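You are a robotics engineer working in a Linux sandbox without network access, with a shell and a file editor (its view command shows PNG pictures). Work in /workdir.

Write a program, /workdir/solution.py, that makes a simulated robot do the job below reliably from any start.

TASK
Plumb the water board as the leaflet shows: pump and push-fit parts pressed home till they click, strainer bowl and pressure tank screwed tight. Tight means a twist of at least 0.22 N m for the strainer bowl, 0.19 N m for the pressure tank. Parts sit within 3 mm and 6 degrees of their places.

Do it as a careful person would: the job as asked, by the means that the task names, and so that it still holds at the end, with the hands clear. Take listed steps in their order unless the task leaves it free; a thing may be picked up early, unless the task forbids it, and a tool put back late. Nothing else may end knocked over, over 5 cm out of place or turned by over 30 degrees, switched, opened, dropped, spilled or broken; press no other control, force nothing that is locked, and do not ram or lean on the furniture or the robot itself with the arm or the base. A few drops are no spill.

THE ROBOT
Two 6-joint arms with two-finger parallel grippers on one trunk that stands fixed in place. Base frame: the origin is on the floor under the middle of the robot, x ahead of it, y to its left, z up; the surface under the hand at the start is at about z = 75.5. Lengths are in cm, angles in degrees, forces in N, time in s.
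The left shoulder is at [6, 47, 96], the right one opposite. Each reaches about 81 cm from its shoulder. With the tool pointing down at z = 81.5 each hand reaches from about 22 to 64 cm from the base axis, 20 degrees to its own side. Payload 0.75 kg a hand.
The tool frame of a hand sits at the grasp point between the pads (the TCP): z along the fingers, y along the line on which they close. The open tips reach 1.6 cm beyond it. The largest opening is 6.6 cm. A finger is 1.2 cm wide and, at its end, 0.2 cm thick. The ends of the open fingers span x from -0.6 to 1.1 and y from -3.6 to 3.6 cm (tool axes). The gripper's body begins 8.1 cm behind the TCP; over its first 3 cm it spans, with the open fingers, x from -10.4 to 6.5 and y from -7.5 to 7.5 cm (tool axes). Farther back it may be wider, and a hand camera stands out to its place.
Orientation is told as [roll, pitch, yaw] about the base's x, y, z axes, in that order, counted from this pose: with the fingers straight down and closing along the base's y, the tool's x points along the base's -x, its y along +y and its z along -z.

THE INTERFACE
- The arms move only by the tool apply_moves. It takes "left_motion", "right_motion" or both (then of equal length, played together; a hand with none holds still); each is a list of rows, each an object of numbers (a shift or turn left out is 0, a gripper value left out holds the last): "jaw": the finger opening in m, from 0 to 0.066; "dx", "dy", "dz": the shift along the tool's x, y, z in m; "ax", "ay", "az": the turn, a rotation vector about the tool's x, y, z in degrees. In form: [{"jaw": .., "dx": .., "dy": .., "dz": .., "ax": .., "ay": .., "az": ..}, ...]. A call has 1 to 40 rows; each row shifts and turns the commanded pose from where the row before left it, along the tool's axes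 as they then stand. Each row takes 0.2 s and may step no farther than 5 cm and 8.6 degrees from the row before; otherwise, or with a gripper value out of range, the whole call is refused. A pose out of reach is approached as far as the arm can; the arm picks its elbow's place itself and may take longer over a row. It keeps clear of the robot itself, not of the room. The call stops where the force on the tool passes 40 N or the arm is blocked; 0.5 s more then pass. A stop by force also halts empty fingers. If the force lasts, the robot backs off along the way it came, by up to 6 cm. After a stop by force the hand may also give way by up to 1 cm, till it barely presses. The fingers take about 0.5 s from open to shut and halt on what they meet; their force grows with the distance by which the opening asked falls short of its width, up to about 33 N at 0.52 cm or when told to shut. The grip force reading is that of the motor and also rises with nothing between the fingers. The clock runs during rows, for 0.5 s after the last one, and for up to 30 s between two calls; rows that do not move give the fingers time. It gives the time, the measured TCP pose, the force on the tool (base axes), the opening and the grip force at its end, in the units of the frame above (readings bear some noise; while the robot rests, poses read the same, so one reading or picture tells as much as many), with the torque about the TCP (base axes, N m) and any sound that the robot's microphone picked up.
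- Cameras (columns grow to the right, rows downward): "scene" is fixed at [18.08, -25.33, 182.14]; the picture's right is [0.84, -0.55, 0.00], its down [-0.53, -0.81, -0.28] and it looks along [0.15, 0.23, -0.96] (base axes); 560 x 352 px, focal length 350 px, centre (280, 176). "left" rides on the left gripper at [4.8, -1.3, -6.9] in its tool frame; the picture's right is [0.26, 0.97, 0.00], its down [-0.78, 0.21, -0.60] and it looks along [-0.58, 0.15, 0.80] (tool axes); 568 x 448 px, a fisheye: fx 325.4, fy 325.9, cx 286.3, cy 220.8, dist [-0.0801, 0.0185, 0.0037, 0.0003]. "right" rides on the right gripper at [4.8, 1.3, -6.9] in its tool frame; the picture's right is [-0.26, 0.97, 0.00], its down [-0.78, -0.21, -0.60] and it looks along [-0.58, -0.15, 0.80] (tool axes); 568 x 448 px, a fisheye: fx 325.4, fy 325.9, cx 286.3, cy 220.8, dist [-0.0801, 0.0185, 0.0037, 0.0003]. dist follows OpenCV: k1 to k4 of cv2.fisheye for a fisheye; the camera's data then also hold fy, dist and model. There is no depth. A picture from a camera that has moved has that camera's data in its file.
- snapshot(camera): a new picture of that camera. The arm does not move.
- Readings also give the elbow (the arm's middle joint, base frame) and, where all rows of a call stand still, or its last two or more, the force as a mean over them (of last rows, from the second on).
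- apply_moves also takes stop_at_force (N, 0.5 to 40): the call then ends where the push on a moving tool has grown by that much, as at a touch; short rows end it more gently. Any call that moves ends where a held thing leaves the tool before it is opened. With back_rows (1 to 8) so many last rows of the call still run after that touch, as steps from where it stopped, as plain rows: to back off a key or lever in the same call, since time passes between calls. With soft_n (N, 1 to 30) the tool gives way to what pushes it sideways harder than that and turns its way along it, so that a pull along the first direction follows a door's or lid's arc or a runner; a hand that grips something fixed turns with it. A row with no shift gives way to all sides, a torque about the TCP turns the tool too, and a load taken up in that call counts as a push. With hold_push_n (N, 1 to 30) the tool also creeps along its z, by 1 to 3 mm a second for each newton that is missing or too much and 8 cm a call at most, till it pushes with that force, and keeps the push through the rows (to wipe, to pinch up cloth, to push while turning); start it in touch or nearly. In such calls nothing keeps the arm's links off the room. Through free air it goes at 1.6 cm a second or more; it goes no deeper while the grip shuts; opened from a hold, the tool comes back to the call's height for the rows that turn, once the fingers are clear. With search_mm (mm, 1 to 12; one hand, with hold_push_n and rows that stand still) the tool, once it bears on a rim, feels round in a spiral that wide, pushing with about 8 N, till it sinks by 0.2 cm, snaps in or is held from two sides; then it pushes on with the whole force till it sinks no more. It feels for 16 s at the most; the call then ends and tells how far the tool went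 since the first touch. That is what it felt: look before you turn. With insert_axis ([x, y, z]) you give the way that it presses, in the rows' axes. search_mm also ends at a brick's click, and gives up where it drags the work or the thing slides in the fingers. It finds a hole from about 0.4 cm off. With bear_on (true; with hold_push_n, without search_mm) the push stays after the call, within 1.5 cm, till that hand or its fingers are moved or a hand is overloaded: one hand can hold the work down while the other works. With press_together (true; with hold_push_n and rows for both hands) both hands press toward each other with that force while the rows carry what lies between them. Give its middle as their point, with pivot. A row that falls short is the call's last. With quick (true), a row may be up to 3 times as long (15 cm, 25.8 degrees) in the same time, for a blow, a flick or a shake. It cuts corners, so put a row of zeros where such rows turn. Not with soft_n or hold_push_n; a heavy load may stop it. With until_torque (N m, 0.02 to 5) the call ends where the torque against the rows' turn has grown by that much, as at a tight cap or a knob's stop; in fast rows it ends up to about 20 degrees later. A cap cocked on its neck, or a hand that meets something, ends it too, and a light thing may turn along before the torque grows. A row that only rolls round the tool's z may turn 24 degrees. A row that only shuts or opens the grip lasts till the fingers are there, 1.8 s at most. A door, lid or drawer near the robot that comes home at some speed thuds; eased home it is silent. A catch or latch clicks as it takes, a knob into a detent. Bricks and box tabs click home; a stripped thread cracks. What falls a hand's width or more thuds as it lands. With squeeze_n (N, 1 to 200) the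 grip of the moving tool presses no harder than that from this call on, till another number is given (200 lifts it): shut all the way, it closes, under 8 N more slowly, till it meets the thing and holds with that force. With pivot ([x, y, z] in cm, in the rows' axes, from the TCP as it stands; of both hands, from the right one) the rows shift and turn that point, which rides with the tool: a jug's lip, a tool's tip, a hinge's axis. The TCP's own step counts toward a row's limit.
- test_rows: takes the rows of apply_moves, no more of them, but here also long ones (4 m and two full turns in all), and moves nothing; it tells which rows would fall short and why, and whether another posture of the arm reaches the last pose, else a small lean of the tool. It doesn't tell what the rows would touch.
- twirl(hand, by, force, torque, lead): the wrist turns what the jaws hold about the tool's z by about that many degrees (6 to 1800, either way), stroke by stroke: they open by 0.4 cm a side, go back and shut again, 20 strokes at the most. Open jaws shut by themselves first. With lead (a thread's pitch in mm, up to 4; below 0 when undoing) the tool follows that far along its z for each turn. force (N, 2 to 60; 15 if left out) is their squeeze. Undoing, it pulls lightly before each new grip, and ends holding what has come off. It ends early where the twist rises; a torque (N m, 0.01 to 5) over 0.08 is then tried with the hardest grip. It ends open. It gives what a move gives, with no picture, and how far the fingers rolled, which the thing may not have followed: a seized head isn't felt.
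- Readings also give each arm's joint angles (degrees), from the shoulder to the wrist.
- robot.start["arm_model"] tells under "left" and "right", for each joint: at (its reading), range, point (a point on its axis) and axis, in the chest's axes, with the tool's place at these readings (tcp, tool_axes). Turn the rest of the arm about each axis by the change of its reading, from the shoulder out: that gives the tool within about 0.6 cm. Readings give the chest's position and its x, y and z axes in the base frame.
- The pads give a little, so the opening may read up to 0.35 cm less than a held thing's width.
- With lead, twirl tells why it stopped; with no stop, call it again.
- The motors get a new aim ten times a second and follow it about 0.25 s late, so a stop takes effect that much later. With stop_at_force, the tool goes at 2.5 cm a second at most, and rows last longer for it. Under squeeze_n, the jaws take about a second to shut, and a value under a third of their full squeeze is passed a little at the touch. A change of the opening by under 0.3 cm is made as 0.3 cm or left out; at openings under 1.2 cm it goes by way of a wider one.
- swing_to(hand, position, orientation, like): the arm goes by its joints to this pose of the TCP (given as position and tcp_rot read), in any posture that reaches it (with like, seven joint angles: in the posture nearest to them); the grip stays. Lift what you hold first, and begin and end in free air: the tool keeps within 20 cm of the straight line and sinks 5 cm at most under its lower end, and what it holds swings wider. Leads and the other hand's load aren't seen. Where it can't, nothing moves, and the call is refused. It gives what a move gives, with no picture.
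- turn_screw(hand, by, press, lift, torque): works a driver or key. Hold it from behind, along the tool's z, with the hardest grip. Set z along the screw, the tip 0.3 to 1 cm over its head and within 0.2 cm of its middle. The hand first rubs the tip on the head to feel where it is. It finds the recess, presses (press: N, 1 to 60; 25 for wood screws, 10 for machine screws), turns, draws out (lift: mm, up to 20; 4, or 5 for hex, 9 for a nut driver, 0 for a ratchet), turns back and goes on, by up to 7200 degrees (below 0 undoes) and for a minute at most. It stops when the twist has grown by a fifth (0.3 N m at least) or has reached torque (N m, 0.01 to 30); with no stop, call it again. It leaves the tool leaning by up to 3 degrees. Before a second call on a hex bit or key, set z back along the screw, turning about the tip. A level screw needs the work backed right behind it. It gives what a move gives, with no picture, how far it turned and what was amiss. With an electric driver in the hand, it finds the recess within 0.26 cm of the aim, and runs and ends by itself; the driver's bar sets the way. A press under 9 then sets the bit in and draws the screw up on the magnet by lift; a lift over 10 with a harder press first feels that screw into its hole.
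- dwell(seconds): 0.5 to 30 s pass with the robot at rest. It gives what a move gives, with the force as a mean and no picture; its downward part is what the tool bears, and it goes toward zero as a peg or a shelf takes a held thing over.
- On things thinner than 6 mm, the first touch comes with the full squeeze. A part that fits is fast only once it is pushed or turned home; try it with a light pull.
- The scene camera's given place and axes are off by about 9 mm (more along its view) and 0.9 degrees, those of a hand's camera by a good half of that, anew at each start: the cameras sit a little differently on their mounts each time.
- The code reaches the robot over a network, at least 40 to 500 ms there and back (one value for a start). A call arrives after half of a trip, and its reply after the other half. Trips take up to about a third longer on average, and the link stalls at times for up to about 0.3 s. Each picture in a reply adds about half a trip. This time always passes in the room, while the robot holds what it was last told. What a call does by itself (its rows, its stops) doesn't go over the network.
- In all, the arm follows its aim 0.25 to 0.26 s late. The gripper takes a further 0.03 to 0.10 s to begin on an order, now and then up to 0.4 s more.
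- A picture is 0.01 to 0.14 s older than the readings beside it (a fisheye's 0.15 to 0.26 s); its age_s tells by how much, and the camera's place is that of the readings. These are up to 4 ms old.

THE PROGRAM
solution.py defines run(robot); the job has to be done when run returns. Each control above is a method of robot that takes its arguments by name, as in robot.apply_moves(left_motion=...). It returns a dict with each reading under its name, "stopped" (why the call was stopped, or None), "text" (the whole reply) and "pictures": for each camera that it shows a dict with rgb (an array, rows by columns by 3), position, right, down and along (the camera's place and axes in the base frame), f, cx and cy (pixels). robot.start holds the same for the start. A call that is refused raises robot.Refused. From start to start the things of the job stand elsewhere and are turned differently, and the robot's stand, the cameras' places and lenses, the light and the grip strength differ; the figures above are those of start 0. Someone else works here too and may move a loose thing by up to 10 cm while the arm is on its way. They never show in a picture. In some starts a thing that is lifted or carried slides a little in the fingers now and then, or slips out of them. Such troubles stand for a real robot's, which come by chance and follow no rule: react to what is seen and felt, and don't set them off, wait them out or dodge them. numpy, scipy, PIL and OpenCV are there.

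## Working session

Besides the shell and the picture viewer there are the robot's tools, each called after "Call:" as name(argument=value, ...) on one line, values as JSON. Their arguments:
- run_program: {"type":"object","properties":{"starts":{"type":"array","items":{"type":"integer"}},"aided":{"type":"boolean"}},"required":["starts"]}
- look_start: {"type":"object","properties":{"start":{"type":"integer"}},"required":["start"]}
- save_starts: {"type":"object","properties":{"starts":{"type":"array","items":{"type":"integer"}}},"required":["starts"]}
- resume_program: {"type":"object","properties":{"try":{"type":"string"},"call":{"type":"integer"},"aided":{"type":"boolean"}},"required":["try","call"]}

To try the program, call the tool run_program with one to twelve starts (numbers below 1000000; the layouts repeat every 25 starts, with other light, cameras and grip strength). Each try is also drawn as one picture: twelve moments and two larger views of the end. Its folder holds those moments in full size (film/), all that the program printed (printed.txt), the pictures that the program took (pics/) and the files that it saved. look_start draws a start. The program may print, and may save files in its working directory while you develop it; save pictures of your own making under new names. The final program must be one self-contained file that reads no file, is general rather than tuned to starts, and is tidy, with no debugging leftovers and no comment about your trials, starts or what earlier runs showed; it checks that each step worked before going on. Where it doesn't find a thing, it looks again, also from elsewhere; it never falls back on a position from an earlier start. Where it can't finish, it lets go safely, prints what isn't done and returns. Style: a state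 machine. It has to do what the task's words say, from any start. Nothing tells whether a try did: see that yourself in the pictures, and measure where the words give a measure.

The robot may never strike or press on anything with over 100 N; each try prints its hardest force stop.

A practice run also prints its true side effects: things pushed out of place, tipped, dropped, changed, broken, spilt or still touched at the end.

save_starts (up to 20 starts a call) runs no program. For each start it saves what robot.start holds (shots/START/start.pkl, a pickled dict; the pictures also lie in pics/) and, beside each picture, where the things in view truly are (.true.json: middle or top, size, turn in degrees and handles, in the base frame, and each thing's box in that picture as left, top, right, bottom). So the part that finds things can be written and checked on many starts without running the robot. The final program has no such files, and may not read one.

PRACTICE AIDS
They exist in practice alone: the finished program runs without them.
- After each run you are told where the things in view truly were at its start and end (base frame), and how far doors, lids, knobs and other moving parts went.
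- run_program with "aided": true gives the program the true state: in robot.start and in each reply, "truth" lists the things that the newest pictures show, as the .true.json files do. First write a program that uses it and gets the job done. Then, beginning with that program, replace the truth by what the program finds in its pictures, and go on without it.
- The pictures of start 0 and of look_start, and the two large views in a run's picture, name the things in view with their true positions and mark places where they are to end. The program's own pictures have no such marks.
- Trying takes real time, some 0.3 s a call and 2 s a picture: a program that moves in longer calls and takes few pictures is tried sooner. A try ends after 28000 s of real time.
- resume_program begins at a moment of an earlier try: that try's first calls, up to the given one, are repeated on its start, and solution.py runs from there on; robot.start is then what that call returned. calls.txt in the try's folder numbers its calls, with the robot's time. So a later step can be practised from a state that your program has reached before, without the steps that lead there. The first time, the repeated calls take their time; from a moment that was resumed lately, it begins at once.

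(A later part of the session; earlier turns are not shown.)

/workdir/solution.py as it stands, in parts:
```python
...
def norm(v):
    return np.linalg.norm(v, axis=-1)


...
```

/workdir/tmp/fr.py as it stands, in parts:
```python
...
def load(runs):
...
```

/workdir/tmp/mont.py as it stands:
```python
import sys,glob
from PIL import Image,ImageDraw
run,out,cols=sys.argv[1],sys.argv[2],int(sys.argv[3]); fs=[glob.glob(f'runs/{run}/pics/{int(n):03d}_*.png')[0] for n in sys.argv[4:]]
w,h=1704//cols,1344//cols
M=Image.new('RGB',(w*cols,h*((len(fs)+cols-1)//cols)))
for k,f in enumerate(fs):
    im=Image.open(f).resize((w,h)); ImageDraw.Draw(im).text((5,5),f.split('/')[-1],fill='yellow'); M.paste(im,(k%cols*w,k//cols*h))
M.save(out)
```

Call:
run_program(starts=[801,804,807,809,812,814,817,819,821,824])

```text
start 801: the program ran to its end; ended at 1216 s after 791 calls; force stops 0; side effects: none; picture: runs/060_start801/film.png
truly, at the start (base frame, cm): sealing ring middle [45.2, 32.1, 77.2], turned -92.0 degrees; strainer screen middle [61.6, 47.6, 76.0], turned -117.0 degrees; water pump middle [40.6, -39.6, 77.2], turned -79.0 degrees; strainer bowl middle [38.3, 35.8, 78.6], turned -92.0 degrees; long link pipe middle [59.6, -35.8, 77.0], turned -78.0 degrees; short link pipe middle [60.8, -22.6, 76.6], turned 81.0 degrees; pressure tank middle [36.9, -25.3, 76.8], turned 93.0 degrees; pressure gauge middle [76.3, 28.2, 76.4], turned -20.0 degrees; blanking stop middle [71.5, 40.7, 74.9], turned 19.0 degrees; riser pipe middle [53.0, 26.2, 77.5], turned -92.0 degrees; riser pipe middle [53.4, 36.6, 77.5], turned -92.0 degrees; riser pipe middle [53.2, 31.4, 77.5], turned -92.0 degrees; blue-handled stop valve middle [60.5, 31.2, 79.0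], turned -92.0 degrees; red-handled stop valve middle [60.4, 26.0, 79.0], turned -92.0 degrees; green-handled stop valve middle [60.7, 36.4, 79.0], turned -92.0 degrees; parts board middle [49.7, 31.5, 75.9], turned -92.0 degrees
truly, at the end (base frame, cm): sealing ring middle [45.9, 16.0, 78.0], turned -142.0 degrees; strainer screen middle [45.9, 16.0, 80.2], turned -157.0 degrees; water pump middle [48.5, -3.3, 78.7], turned -90.0 degrees; strainer bowl middle [46.0, 16.0, 80.6], turned -163.0 degrees; long link pipe middle [44.0, 5.5, 80.5], turned -90.0 degrees; short link pipe middle [56.7, 1.0, 80.5], turned 90.0 degrees; pressure tank middle [60.5, -11.5, 85.3], turned -100.0 degrees; pressure gauge middle [60.5, -4.2, 80.3], turned -42.0 degrees; blanking stop middle [60.5, -17.8, 79.6], turned 15.0 degrees; riser pipe middle [60.5, 17.0, 81.0], turned -89.0 degrees; riser pipe middle [60.5, 11.8, 81.0], turned -45.0 degrees; riser pipe middle [60.5, 6.6, 81.0], turned -51.0 degrees; blue-handled stop valve middle [59.8, 17.0, 85.2], turned -89.0 degrees; red-handled stop valve middle [59.8, 11.8, 85.2], turned -88.0 degrees; green-handled stop valve middle [59.8, 6.6, 85.2], turned -90.0 degrees; parts board middle [49.5, 31.5, 75.9], turned -91.0 degrees
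Setback at the stop: the fingers met something at the stop
The water board is plumbed.

start 804: the program ran to its end; ended at 1544 s after 786 calls; force stops 0; side effects: none; picture: runs/060_start804/film.png
truly, at the start (base frame, cm): sealing ring middle [42.4, 32.2, 77.2], turned -89.0 degrees; strainer screen middle [64.5, 4.2, 76.0], turned -15.0 degrees; water pump middle [37.1, -30.5, 77.2], turned -87.0 degrees; strainer bowl middle [35.3, 35.6, 78.6], turned -89.0 degrees; long link pipe middle [66.3, -15.8, 75.0], turned -113.0 degrees; short link pipe middle [70.7, -28.7, 75.0], turned 1.0 degrees; pressure tank middle [58.5, -36.5, 81.9], turned -90.0 degrees; pressure gauge middle [46.0, 46.4, 76.4], turned 160.0 degrees; blanking stop middle [64.0, 17.5, 74.9], turned 59.0 degrees; riser pipe middle [50.5, 26.7, 77.5], turned -89.0 degrees; riser pipe middle [50.3, 37.1, 77.5], turned -89.0 degrees; riser pipe middle [50.4, 31.9, 77.5], turned -89.0 degrees; blue-handled stop valve middle [57.7, 32.0, 79.0], turned -89.0 degrees; red-handled stop valve middle [57.8, 26.8, 79.0], turned -89.0 degrees; green-handled stop valve middle [57.7, 37.2, 79.0], turned -89.0 degrees; trim glue can middle [49.7, -92.6, 105.9], turned -103.0 degrees
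truly, at the end (base frame, cm): sealing ring middle [40.9, 16.0, 78.0], turned -147.0 degrees; strainer screen middle [41.0, 16.0, 80.2], turned 52.0 degrees; water pump middle [43.5, -3.3, 78.7], turned -90.0 degrees; strainer bowl middle [41.0, 16.0, 80.6], turned -169.0 degrees; long link pipe middle [39.0, 5.5, 80.5], turned -90.0 degrees; short link pipe middle [51.8, 1.0, 80.5], turned 90.0 degrees; pressure tank middle [55.5, -11.5, 85.3], turned -80.0 degrees; pressure gauge middle [55.5, -4.2, 80.3], turned -153.0 degrees; blanking stop middle [55.5, -17.8, 79.6], turned 105.0 degrees; riser pipe middle [55.5, 17.0, 81.0], turned -91.0 degrees; riser pipe middle [55.5, 11.8, 81.0], turned -24.0 degrees; riser pipe middle [55.5, 6.6, 81.0], turned -34.0 degrees; blue-handled stop valve middle [54.8, 17.0, 85.2], turned -89.0 degrees; red-handled stop valve middle [54.8, 11.8, 85.2], turned -88.0 degrees; green-handled stop valve middle [54.8, 6.6, 85.2], turned -89.0 degrees; parts board middle [46.9, 31.8, 75.9], turned -89.0 degrees
Setback at the pump: the pump is not in its place
Setback at the stop: something is in the way of the right arm
The water board is plumbed.

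start 807: the program ran to its end; ended at 1239 s after 787 calls; force stops 0; side effects: none; picture: runs/060_start807/film.png
truly, at the start (base frame, cm): sealing ring middle [48.5, 46.2, 77.2], turned -93.0 degrees; strainer screen middle [56.4, 32.8, 76.0], turned 60.0 degrees; water pump middle [40.3, -27.4, 77.2], turned -88.0 degrees; strainer bowl middle [41.7, 50.0, 78.6], turned -93.0 degrees; long link pipe middle [55.3, -23.4, 77.0], turned -92.0 degrees; short link pipe middle [69.1, -13.0, 76.6], turned -100.0 degrees; pressure tank middle [74.9, -20.8, 76.8], turned 147.0 degrees; pressure gauge middle [76.1, 34.3, 76.4], turned -94.0 degrees; blanking stop middle [33.3, 46.3, 74.9], turned -67.0 degrees; riser pipe middle [56.2, 40.1, 77.5], turned -93.0 degrees; riser pipe middle [56.7, 50.5, 77.5], turned -93.0 degrees; riser pipe middle [56.5, 45.3, 77.5], turned -93.0 degrees; blue-handled stop valve middle [63.8, 44.9, 79.0], turned -93.0 degrees; red-handled stop valve middle [63.5, 39.7, 79.0], turned -93.0 degrees; green-handled stop valve middle [64.1, 50.1, 79.0], turned -93.0 degrees; parts board middle [53.0, 45.4, 75.9], turned -93.0 degrees
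truly, at the end (base frame, cm): strainer screen middle [46.1, 26.0, 80.2], turned 126.0 degrees; water pump middle [48.5, 6.7, 78.7], turned -90.0 degrees; strainer bowl middle [46.0, 26.0, 80.6], turned -180.0 degrees; long link pipe middle [44.0, 15.5, 80.5], turned -90.0 degrees; short link pipe middle [56.8, 11.0, 80.5], turned 90.0 degrees; pressure tank middle [60.5, -1.5, 85.3], turned 141.0 degrees; pressure gauge middle [60.5, 5.8, 80.3], turned -143.0 degrees; blanking stop middle [60.5, -7.8, 79.6], turned -65.0 degrees; riser pipe middle [60.5, 27.0, 81.0], turned -109.0 degrees; riser pipe middle [60.5, 21.8, 81.0], turned -125.0 degrees; riser pipe middle [60.5, 16.6, 81.0], turned 160.0 degrees; blue-handled stop valve middle [59.8, 27.0, 85.2], turned -89.0 degrees; red-handled stop valve middle [59.8, 21.8, 85.2], turned -88.0 degrees; green-handled stop valve middle [59.8, 16.6, 85.2], turned -90.0 degrees; parts board middle [53.0, 45.5, 75.9], turned -93.0 degrees; trim glue can middle [43.2, -82.0, 105.9], turned -79.0 degrees
The water board is plumbed.

start 809: the program ran to its end; ended at 1337 s after 801 calls; force stops 0; side effects: none; picture: runs/060_start809/film.png
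truly, at the start (base frame, cm): sealing ring middle [43.0, 33.0, 77.2], turned -90.0 degrees; strainer screen middle [30.8, 14.9, 76.0], turned 67.0 degrees; water pump middle [34.3, -36.2, 77.2], turned -79.0 degrees; strainer bowl middle [36.0, 36.5, 78.6], turned -90.0 degrees; long link pipe middle [65.8, -18.8, 75.0], turned -117.0 degrees; short link pipe middle [53.4, -22.3, 76.6], turned -103.0 degrees; pressure tank middle [74.7, -30.7, 76.8], turned -146.0 degrees; pressure gauge middle [44.7, 21.4, 76.4], turned -17.0 degrees; blanking stop middle [45.6, 44.4, 74.9], turned -124.0 degrees; riser pipe middle [51.0, 27.3, 77.5], turned -90.0 degrees; riser pipe middle [51.0, 37.7, 77.5], turned -90.0 degrees; riser pipe middle [51.0, 32.5, 77.5], turned -90.0 degrees; blue-handled stop valve middle [58.3, 32.5, 79.0], turned -90.0 degrees; red-handled stop valve middle [58.3, 27.3, 79.0], turned -90.0 degrees; green-handled stop valve middle [58.3, 37.7, 79.0], turned -90.0 degrees; parts board middle [47.5, 32.5, 75.9], turned -90.0 degrees
truly, at the end (base frame, cm): sealing ring middle [41.0, 16.0, 78.0], turned -137.0 degrees; strainer screen middle [41.0, 16.0, 80.2], turned 77.0 degrees; water pump middle [43.5, -3.3, 78.7], turned -90.0 degrees; strainer bowl middle [41.0, 16.0, 80.6], turned -162.0 degrees; long link pipe middle [39.0, 5.5, 80.5], turned -90.0 degrees; short link pipe middle [51.7, 1.0, 80.5], turned -90.0 degrees; pressure tank middle [55.5, -11.5, 85.3], turned 35.0 degrees; pressure gauge middle [55.5, -4.2, 80.3], turned 13.0 degrees; blanking stop middle [55.5, -17.8, 79.6], turned 136.0 degrees; riser pipe middle [55.5, 17.0, 81.0], turned -93.0 degrees; riser pipe middle [55.5, 11.8, 81.0], turned -114.0 degrees; riser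 pipe middle [55.5, 6.6, 81.0], turned -51.0 degrees; blue-handled stop valve middle [54.8, 17.0, 85.2], turned -90.0 degrees; red-handled stop valve middle [54.8, 11.8, 85.2], turned -88.0 degrees; green-handled stop valve middle [54.8, 6.6, 85.2], turned -87.0 degrees; parts board middle [47.5, 32.5, 75.9], turned -90.0 degrees
Setback at the gauge: the fingers missed the gauge
The water board is plumbed.

start 812: the program ran to its end; ended at 1452 s after 719 calls; force stops 0; side effects: none; picture: runs/060_start812/film.png
truly, at the start (base frame, cm): sealing ring middle [42.8, 34.2, 77.2], turned -86.0 degrees; strainer screen middle [54.2, 50.9, 76.0], turned -127.0 degrees; water pump middle [31.1, -33.1, 77.2], turned -88.0 degrees; strainer bowl middle [35.5, 37.2, 78.6], turned -86.0 degrees; long link pipe middle [43.5, -32.5, 77.0], turned -90.0 degrees; short link pipe middle [60.0, -12.1, 75.0], turned 167.0 degrees; pressure tank middle [56.0, -27.7, 79.0], turned -153.0 degrees; pressure gauge middle [29.8, 8.4, 76.4], turned 127.0 degrees; blanking stop middle [56.9, 20.6, 74.9], turned 111.0 degrees; riser pipe middle [51.1, 29.1, 77.5], turned -86.0 degrees; riser pipe middle [50.4, 39.4, 77.5], turned -86.0 degrees; riser pipe middle [50.8, 34.3, 77.5], turned -86.0 degrees; blue-handled stop valve middle [58.1, 34.8, 79.0], turned -86.0 degrees; red-handled stop valve middle [58.5, 29.6, 79.0], turned -86.0 degrees; green-handled stop valve middle [57.8, 39.9, 79.0], turned -86.0 degrees; parts board middle [47.3, 34.0, 75.9], turned -86.0 degrees
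truly, at the end (base frame, cm): sealing ring middle [36.0, 16.0, 78.0], turned -131.0 degrees; strainer screen middle [36.0, 16.1, 80.2], turned -177.0 degrees; water pump middle [38.5, -3.3, 78.7], turned -90.0 degrees; strainer bowl middle [36.0, 16.0, 80.6], turned -170.0 degrees; long link pipe middle [34.0, 5.5, 80.5], turned 90.0 degrees; short link pipe middle [46.7, 1.0, 80.5], turned 90.0 degrees; pressure tank middle [50.5, -11.5, 85.3], turned 90.0 degrees; pressure gauge middle [50.5, -4.2, 80.3], turned 18.0 degrees; blanking stop middle [50.5, -17.8, 79.6], turned 66.0 degrees; riser pipe middle [50.5, 17.0, 81.0], turned -94.0 degrees; riser pipe middle [50.5, 11.8, 81.0], turned -111.0 degrees; riser pipe middle [50.5, 6.6, 81.0], turned -42.0 degrees; blue-handled stop valve middle [49.8, 17.0, 85.2], turned -89.0 degrees; red-handled stop valve middle [49.8, 11.8, 85.2], turned -91.0 degrees; green-handled stop valve middle [49.8, 6.6, 85.2], turned -90.0 degrees; parts board middle [47.3, 34.0, 75.9], turned -86.0 degrees
Setback at the tank: the tank is not in its place
The water board is plumbed.

start 814: the program ran to its end; ended at 1307 s after 724 calls; force stops 0; side effects: none; picture: runs/060_start814/film.png
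truly, at the start (base frame, cm): sealing ring middle [41.9, 36.3, 77.2], turned -88.0 degrees; strainer screen middle [31.5, 17.8, 76.0], turned -6.0 degrees; water pump middle [35.2, -34.1, 77.2], turned 146.0 degrees; strainer bowl middle [34.7, 39.5, 78.6], turned -88.0 degrees; long link pipe middle [52.9, -30.8, 77.0], turned -83.0 degrees; short link pipe middle [68.1, 10.4, 75.0], turned 171.0 degrees; pressure tank middle [72.4, -32.9, 76.8], turned -7.0 degrees; pressure gauge middle [31.6, 26.0, 76.4], turned -55.0 degrees; blanking stop middle [71.5, 31.5, 74.9], turned -119.0 degrees; riser pipe middle [50.1, 30.9, 77.5], turned -88.0 degrees; riser pipe middle [49.7, 41.2, 77.5], turned -88.0 degrees; riser pipe middle [49.9, 36.1, 77.5], turned -88.0 degrees; blue-handled stop valve middle [57.2, 36.3, 79.0], turned -88.0 degrees; red-handled stop valve middle [57.4, 31.1, 79.0], turned -88.0 degrees; green-handled stop valve middle [57.0, 41.5, 79.0], turned -88.0 degrees; parts board middle [46.4, 35.9, 75.9], turned -88.0 degrees
truly, at the end (base frame, cm): sealing ring middle [41.0, 21.0, 78.0], turned -132.0 degrees; strainer screen middle [41.0, 20.9, 80.2], turned 9.0 degrees; water pump middle [43.5, 1.7, 78.7], turned -90.0 degrees; strainer bowl middle [41.0, 21.0, 80.6], turned -163.0 degrees; long link pipe middle [39.0, 10.5, 80.5], turned -90.0 degrees; short link pipe middle [51.8, 6.0, 80.5], turned -90.0 degrees; pressure tank middle [55.5, -6.5, 85.3], turned -37.0 degrees; pressure gauge middle [55.5, 0.8, 80.3], turned 177.0 degrees; blanking stop middle [55.5, -12.8, 79.6], turned 51.0 degrees; riser pipe middle [55.5, 22.0, 81.0], turned -101.0 degrees; riser pipe middle [55.5, 16.8, 81.0], turned -116.0 degrees; riser pipe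 middle [55.5, 11.6, 81.0], turned -116.0 degrees; blue-handled stop valve middle [54.8, 22.0, 85.2], turned -90.0 degrees; red-handled stop valve middle [54.8, 16.8, 85.2], turned -90.0 degrees; green-handled stop valve middle [54.8, 11.6, 85.2], turned -88.0 degrees; parts board middle [46.3, 35.9, 75.9], turned -88.0 degrees
The water board is plumbed.

start 817: the program ran to its end; ended at 1262 s after 673 calls; force stops 12, the hardest at 47 N; side effects: none; picture: runs/060_start817/film.png
truly, at the start (base frame, cm): sealing ring middle [45.2, 32.5, 77.2], turned -92.0 degrees; strainer screen middle [69.0, 12.7, 76.0], turned 162.0 degrees; water pump middle [40.7, -36.7, 77.2], turned -94.0 degrees; strainer bowl middle [38.3, 36.2, 78.6], turned -92.0 degrees; long link pipe middle [40.1, -21.6, 75.0], turned -31.0 degrees; short link pipe middle [70.8, -16.0, 75.0], turned 9.0 degrees; pressure tank middle [77.6, -34.3, 76.8], turned 15.0 degrees; pressure gauge middle [51.1, 45.3, 76.4], turned 164.0 degrees; blanking stop middle [36.8, 14.1, 74.9], turned -69.0 degrees; riser pipe middle [53.0, 26.5, 77.5], turned -92.0 degrees; riser pipe middle [53.3, 36.9, 77.5], turned -92.0 degrees; riser pipe middle [53.2, 31.7, 77.5], turned -92.0 degrees; blue-handled stop valve middle [60.5, 31.5, 79.0], turned -92.0 degrees; red-handled stop valve middle [60.4, 26.3, 79.0], turned -92.0 degrees; green-handled stop valve middle [60.7, 36.7, 79.0], turned -92.0 degrees; parts board middle [49.7, 31.8, 75.9], turned -92.0 degrees
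truly, at the end (base frame, cm): sealing ring middle [46.0, 16.0, 78.0], turned -137.0 degrees; strainer screen middle [46.0, 16.0, 80.2], turned 83.0 degrees; water pump middle [48.5, -3.3, 78.7], turned -90.0 degrees; strainer bowl middle [46.0, 16.0, 80.6], turned -160.0 degrees; long link pipe middle [44.0, 5.5, 80.5], turned 90.0 degrees; short link pipe middle [56.8, 1.0, 80.5], turned 90.0 degrees; pressure tank middle [82.3, -32.1, 76.8], turned -16.0 degrees; pressure gauge middle [51.1, 45.3, 76.4], turned 164.0 degrees; blanking stop middle [36.8, 14.1, 74.9], turned -69.0 degrees; riser pipe middle [53.0, 26.5, 77.5], turned -92.0 degrees; riser pipe middle [53.3, 36.9, 77.5], turned -92.0 degrees; riser pipe middle [42.2, -11.4, 78.6], turned -120.0 degrees; blue-handled stop valve middle [60.5, 31.5, 79.0], turned -92.0 degrees; red-handled stop valve middle [60.4, 26.3, 79.0], turned -92.0 degrees; green-handled stop valve middle [60.7, 36.7, 79.0], turned -92.0 degrees; parts board middle [49.7, 31.8, 75.9], turned -92.0 degrees
Setback at the tank: the fingers missed the tank
Setback at the tank: the right arm stopped in row 2 (right hand): the force on the tool passed its limit at 40 N (the readings are from after the stop); the commanded pose is now the measured one
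Setback at the tank: the right arm stopped in row 3 (right hand): the force on the tool passed its limit at 42 N (the readings are from after the stop); the commanded pose is now the measured one
Setback at the tank: the right arm stopped in row 3 (right hand): the force on the tool passed its limit at 44 N (the readings are from after the stop); the commanded pose is now the measured one
Setback at the tank: the right arm stopped in row 3 (right hand): the force on the tool passed its limit at 40 N (the readings are from after the stop); the commanded pose is now the measured one
Setback at the tank: the right arm stopped in row 3 (right hand): the force on the tool passed its limit at 43 N (the readings are from after the stop); the commanded pose is now the measured one
Setback at the tank: the right arm stopped in row 3 (right hand): the force on the tool passed its limit at 47 N (the readings are from after the stop); the commanded pose is now the measured one
Setback at the tank: the right arm stopped in row 3 (right hand): the force on the tool passed its limit at 40 N (the readings are from after the stop); the commanded pose is now the measured one
Setback at the tank: the right arm stopped in row 3 (right hand): the force on the tool passed its limit at 40 N (the readings are from after the stop); the commanded pose is now the measured one
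Setback at the tank: the right arm stopped in row 3 (right hand): the force on the tool passed its limit at 40 N (the readings are from after the stop); the commanded pose is now the measured one
Setback at the tank: no grip on the tank is in reach
Setback at the tank: no grip on the tank is in reach
Setback at the tank: no grip on the tank is in reach
Not done: tank, stop, gauge, green riser, red riser, blue riser, green valve, red valve, blue valve (no grip on the tank is in reach).

start 819: the program ran to its end; ended at 1171 s after 700 calls; force stops 0; side effects: none; picture: runs/060_start819/film.png
truly, at the start (base frame, cm): sealing ring middle [44.4, 37.1, 77.2], turned -91.0 degrees; strainer screen middle [57.9, 54.6, 76.0], turned 132.0 degrees; water pump middle [42.4, -31.8, 77.2], turned 95.0 degrees; strainer bowl middle [37.5, 40.7, 78.6], turned -91.0 degrees; long link pipe middle [54.4, -30.2, 77.0], turned -88.0 degrees; short link pipe middle [58.2, -15.8, 76.6], turned 117.0 degrees; pressure tank middle [74.7, -31.9, 77.1], turned -60.0 degrees; pressure gauge middle [29.3, 12.9, 76.4], turned -43.0 degrees; blanking stop middle [29.2, 29.4, 74.9], turned -43.0 degrees; riser pipe middle [52.2, 31.2, 77.5], turned -91.0 degrees; riser pipe middle [52.5, 41.6, 77.5], turned -91.0 degrees; riser pipe middle [52.4, 36.4, 77.5], turned -91.0 degrees; blue-handled stop valve middle [59.7, 36.2, 79.0], turned -91.0 degrees; red-handled stop valve middle [59.6, 31.0, 79.0], turned -91.0 degrees; green-handled stop valve middle [59.8, 41.4, 79.0], turned -91.0 degrees; parts board middle [48.9, 36.5, 75.9], turned -91.0 degrees
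truly, at the end (base frame, cm): sealing ring middle [41.0, 21.0, 78.0], turned -142.0 degrees; strainer screen middle [40.9, 21.0, 80.2], turned 86.0 degrees; water pump middle [43.5, 1.7, 78.7], turned -90.0 degrees; strainer bowl middle [41.0, 21.0, 80.6], turned -176.0 degrees; long link pipe middle [39.0, 10.5, 80.5], turned -90.0 degrees; short link pipe middle [51.7, 6.0, 80.5], turned 90.0 degrees; pressure tank middle [55.5, -6.5, 85.3], turned -73.0 degrees; pressure gauge middle [55.5, 0.8, 80.3], turned 163.0 degrees; blanking stop middle [55.5, -12.8, 79.6], turned 35.0 degrees; riser pipe middle [55.5, 22.0, 81.0], turned -93.0 degrees; riser pipe middle [55.5, 16.8, 81.0], turned -119.0 degrees; riser pipe middle [55.5, 11.6, 81.0], turned -118.0 degrees; blue-handled stop valve middle [54.8, 22.0, 85.2], turned -91.0 degrees; red-handled stop valve middle [54.8, 16.8, 85.2], turned -90.0 degrees; green-handled stop valve middle [54.8, 11.6, 85.2], turned -88.0 degrees; parts board middle [48.9, 36.5, 75.9], turned -91.0 degrees
The water board is plumbed.

start 821: the program ran to its end; ended at 1486 s after 911 calls; force stops 0; side effects: none; picture: runs/060_start821/film.png
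truly, at the start (base frame, cm): sealing ring middle [41.4, 17.8, 77.2], turned -85.0 degrees; strainer screen middle [70.8, -19.1, 76.0], turned 80.0 degrees; water pump middle [36.5, -48.3, 77.2], turned -90.0 degrees; strainer bowl middle [34.2, 20.7, 78.6], turned -85.0 degrees; long link pipe middle [51.0, -51.8, 77.0], turned -80.0 degrees; short link pipe middle [59.3, -45.8, 77.0], turned -80.0 degrees; pressure tank middle [71.1, -36.4, 76.8], turned 151.0 degrees; pressure gauge middle [68.1, 6.9, 76.4], turned -28.0 degrees; blanking stop middle [60.8, 31.7, 74.9], turned 49.0 degrees; riser pipe middle [49.9, 12.8, 77.5], turned -85.0 degrees; riser pipe middle [49.0, 23.2, 77.5], turned -85.0 degrees; riser pipe middle [49.4, 18.0, 77.5], turned -85.0 degrees; blue-handled stop valve middle [56.8, 18.6, 79.0], turned -85.0 degrees; red-handled stop valve middle [57.2, 13.4, 79.0], turned -85.0 degrees; green-handled stop valve middle [56.3, 23.8, 79.0], turned -85.0 degrees; parts board middle [45.9, 17.7, 75.9], turned -85.0 degrees
truly, at the end (base frame, cm): sealing ring middle [40.9, 1.0, 78.0], turned 145.0 degrees; strainer screen middle [41.0, 1.0, 80.2], turned 163.0 degrees; water pump middle [43.5, -18.3, 78.7], turned -90.0 degrees; strainer bowl middle [41.0, 1.0, 80.6], turned -137.0 degrees; long link pipe middle [39.0, -9.5, 80.5], turned 90.0 degrees; short link pipe middle [51.8, -14.0, 80.5], turned -90.0 degrees; pressure tank middle [55.5, -26.5, 85.3], turned 86.0 degrees; pressure gauge middle [55.5, -19.2, 80.3], turned 167.0 degrees; blanking stop middle [55.5, -32.8, 79.6], turned 56.0 degrees; riser pipe middle [55.5, 2.0, 81.0], turned -138.0 degrees; riser pipe middle [55.5, -3.2, 81.0], turned -174.0 degrees; riser pipe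 middle [55.5, -8.4, 81.0], turned -62.0 degrees; blue-handled stop valve middle [54.8, 2.0, 85.2], turned -88.0 degrees; red-handled stop valve middle [54.8, -3.2, 85.2], turned -91.0 degrees; green-handled stop valve middle [54.8, -8.4, 85.2], turned -90.0 degrees; parts board middle [56.9, -50.8, 75.1], turned -81.0 degrees
The water board is plumbed.

start 824: the program ran to its end; ended at 1421 s after 877 calls; force stops 0; side effects: none; picture: runs/060_start824/film.png
truly, at the start (base frame, cm): sealing ring middle [43.8, 16.6, 77.2], turned -88.0 degrees; strainer screen middle [54.1, 32.7, 76.0], turned -68.0 degrees; water pump middle [34.9, -51.4, 77.2], turned -77.0 degrees; strainer bowl middle [36.7, 19.8, 78.6], turned -88.0 degrees; long link pipe middle [29.2, -26.4, 75.0], turned -81.0 degrees; short link pipe middle [68.4, -43.3, 76.6], turned 14.0 degrees; pressure tank middle [67.7, -23.4, 76.8], turned 36.0 degrees; pressure gauge middle [62.9, -7.4, 76.1], turned 27.0 degrees; blanking stop middle [40.5, 33.2, 74.9], turned -69.0 degrees; riser pipe middle [52.0, 11.2, 77.5], turned -88.0 degrees; riser pipe middle [51.6, 21.6, 77.5], turned -88.0 degrees; riser pipe middle [51.8, 16.4, 77.5], turned -88.0 degrees; blue-handled stop valve middle [59.1, 16.7, 79.0], turned -88.0 degrees; red-handled stop valve middle [59.3, 11.5, 79.0], turned -88.0 degrees; green-handled stop valve middle [58.9, 21.9, 79.0], turned -88.0 degrees; parts board middle [48.3, 16.3, 75.9], turned -88.0 degrees
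truly, at the end (base frame, cm): sealing ring middle [41.0, 1.0, 78.0], turned -122.0 degrees; strainer screen middle [41.0, 1.0, 80.2], turned -97.0 degrees; water pump middle [43.5, -18.3, 78.7], turned -90.0 degrees; strainer bowl middle [41.0, 1.0, 80.6], turned -128.0 degrees; long link pipe middle [39.0, -9.5, 80.5], turned -90.0 degrees; short link pipe middle [51.7, -14.0, 80.5], turned 90.0 degrees; pressure tank middle [55.5, -26.5, 85.3], turned 136.0 degrees; pressure gauge middle [55.5, -19.2, 80.3], turned -36.0 degrees; blanking stop middle [55.5, -32.8, 79.6], turned 60.0 degrees; riser pipe middle [55.5, 2.0, 81.0], turned -54.0 degrees; riser pipe middle [55.5, -3.2, 81.0], turned -54.0 degrees; riser pipe middle [55.5, -8.4, 81.0], turned -53.0 degrees; blue-handled stop valve middle [54.8, 2.0, 85.2], turned -93.0 degrees; red-handled stop valve middle [54.8, -3.2, 85.2], turned -92.0 degrees; green-handled stop valve middle [54.8, -8.4, 85.2], turned -92.0 degrees; parts board middle [54.5, -47.5, 75.1], turned -90.0 degrees
Setback at the pump: the pump is not in its place
Setback at the gauge: the fingers met something at the gauge
Setback at the gauge: the fingers met something at the gauge
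The water board is plumbed.
```

```bash
cd /workdir; cmp solution.py runs/060_start801/solution.py && echo same; grep -n -i "trial\|start [0-9]\|earlier run\|debug\|TODO\|pickle\|open(" solution.py | head; python3 - <<'E'
import json,glob,numpy as np
from PIL import Image,ImageDraw
def best(run,target,lo,hi,n):
    out=[]
    fs=sorted(glob.glob(f'runs/{run}/pics/*.json'),key=lambda f:int(f.split('/')[-1].split('_')[0]))
    for f in fs:
        k=int(f.split('/')[-1].split('_')[0]); j=json.load(open(f))
        if not lo<=k<=hi or 'scene' in f: continue
        d=np.array(target)-j['position']; c=d@j['along']/np.linalg.norm(d)
        if c>0.75: out.append((np.linalg.norm(d),k))
    return sorted(k for _,k in sorted(out)[:n])
print(*best('060_start807',(46,26,78),100,215,4),*best('060_start807',(46,26,78),300,900,4),file=open('tmp/l1.txt','w'))
ks=best('060_start817',(79,-33,77),380,900,60); print(*ks[::max(len(ks)//8,1)][:8],file=open('tmp/l2.txt','w'))
E
python3 tmp/mont.py 060_start807 tmp/m1.png 4 $(cat tmp/l1.txt); python3 tmp/mont.py 060_start817 tmp/m2.png 4 $(cat tmp/l2.txt)
```

```text
same
```

View /workdir/tmp/m1.png

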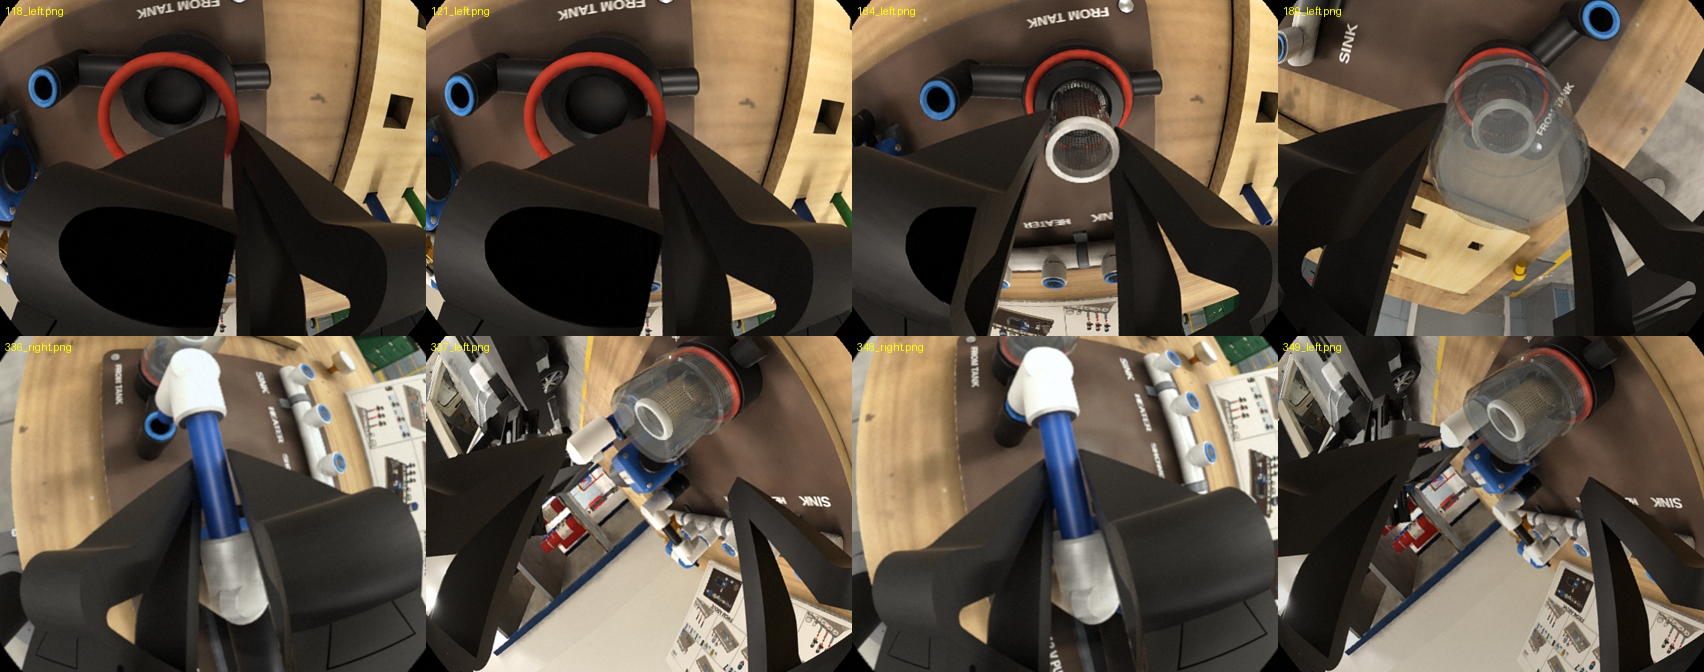

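View /workdir/tmp/m2.png

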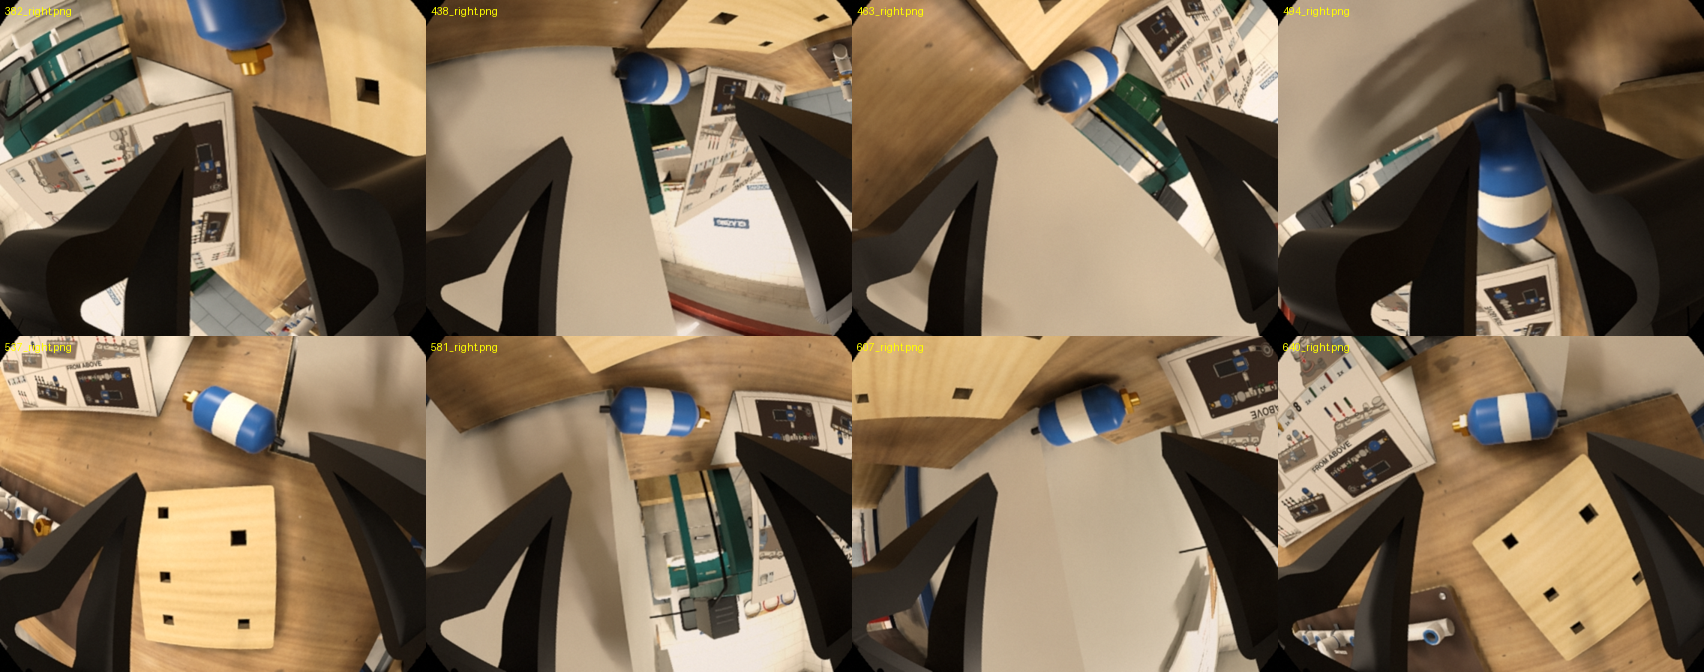

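View /workdir/runs/060_start817/film.png

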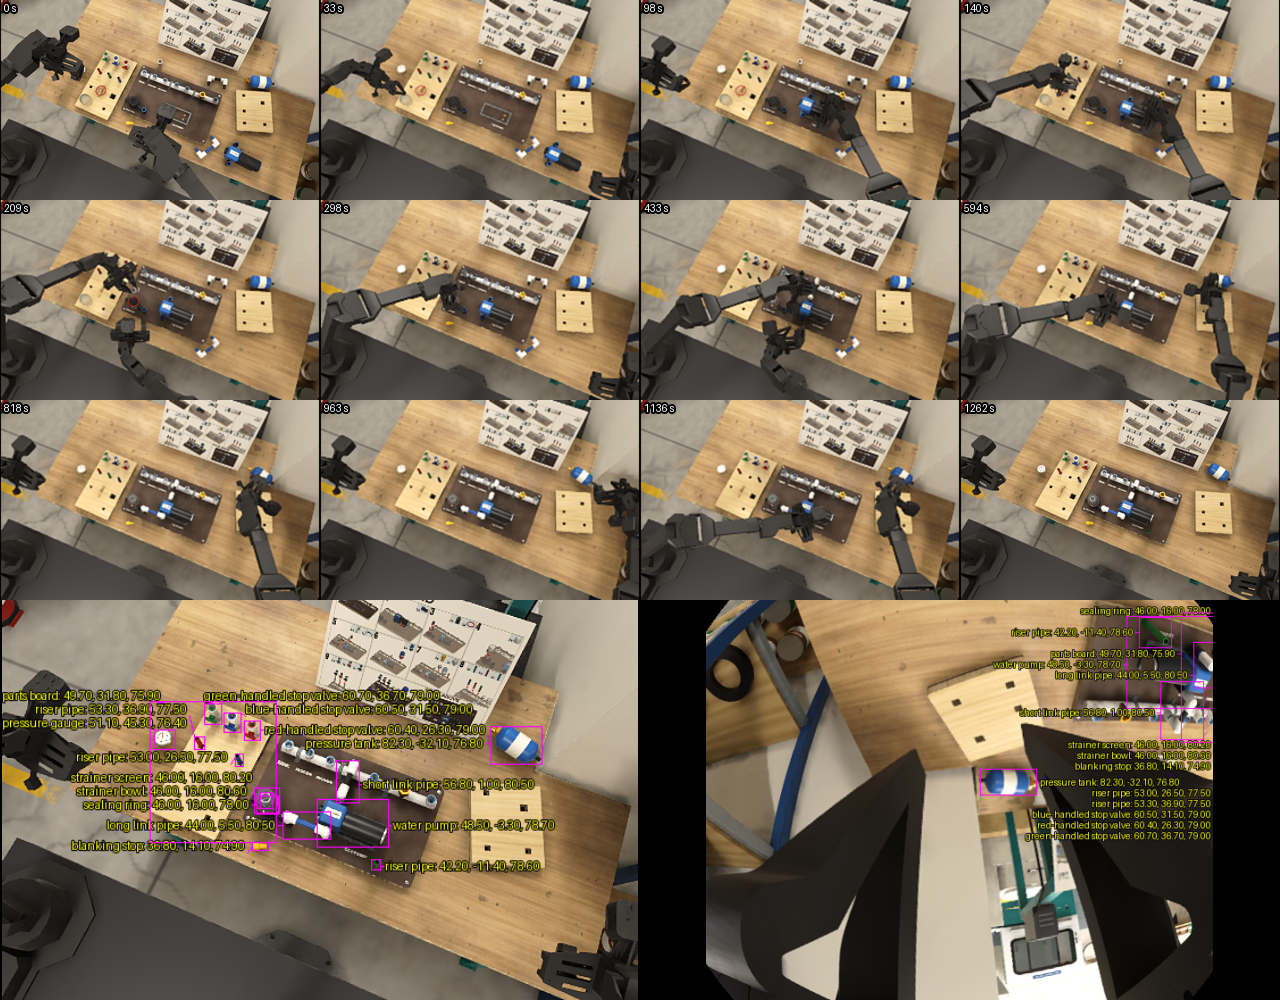

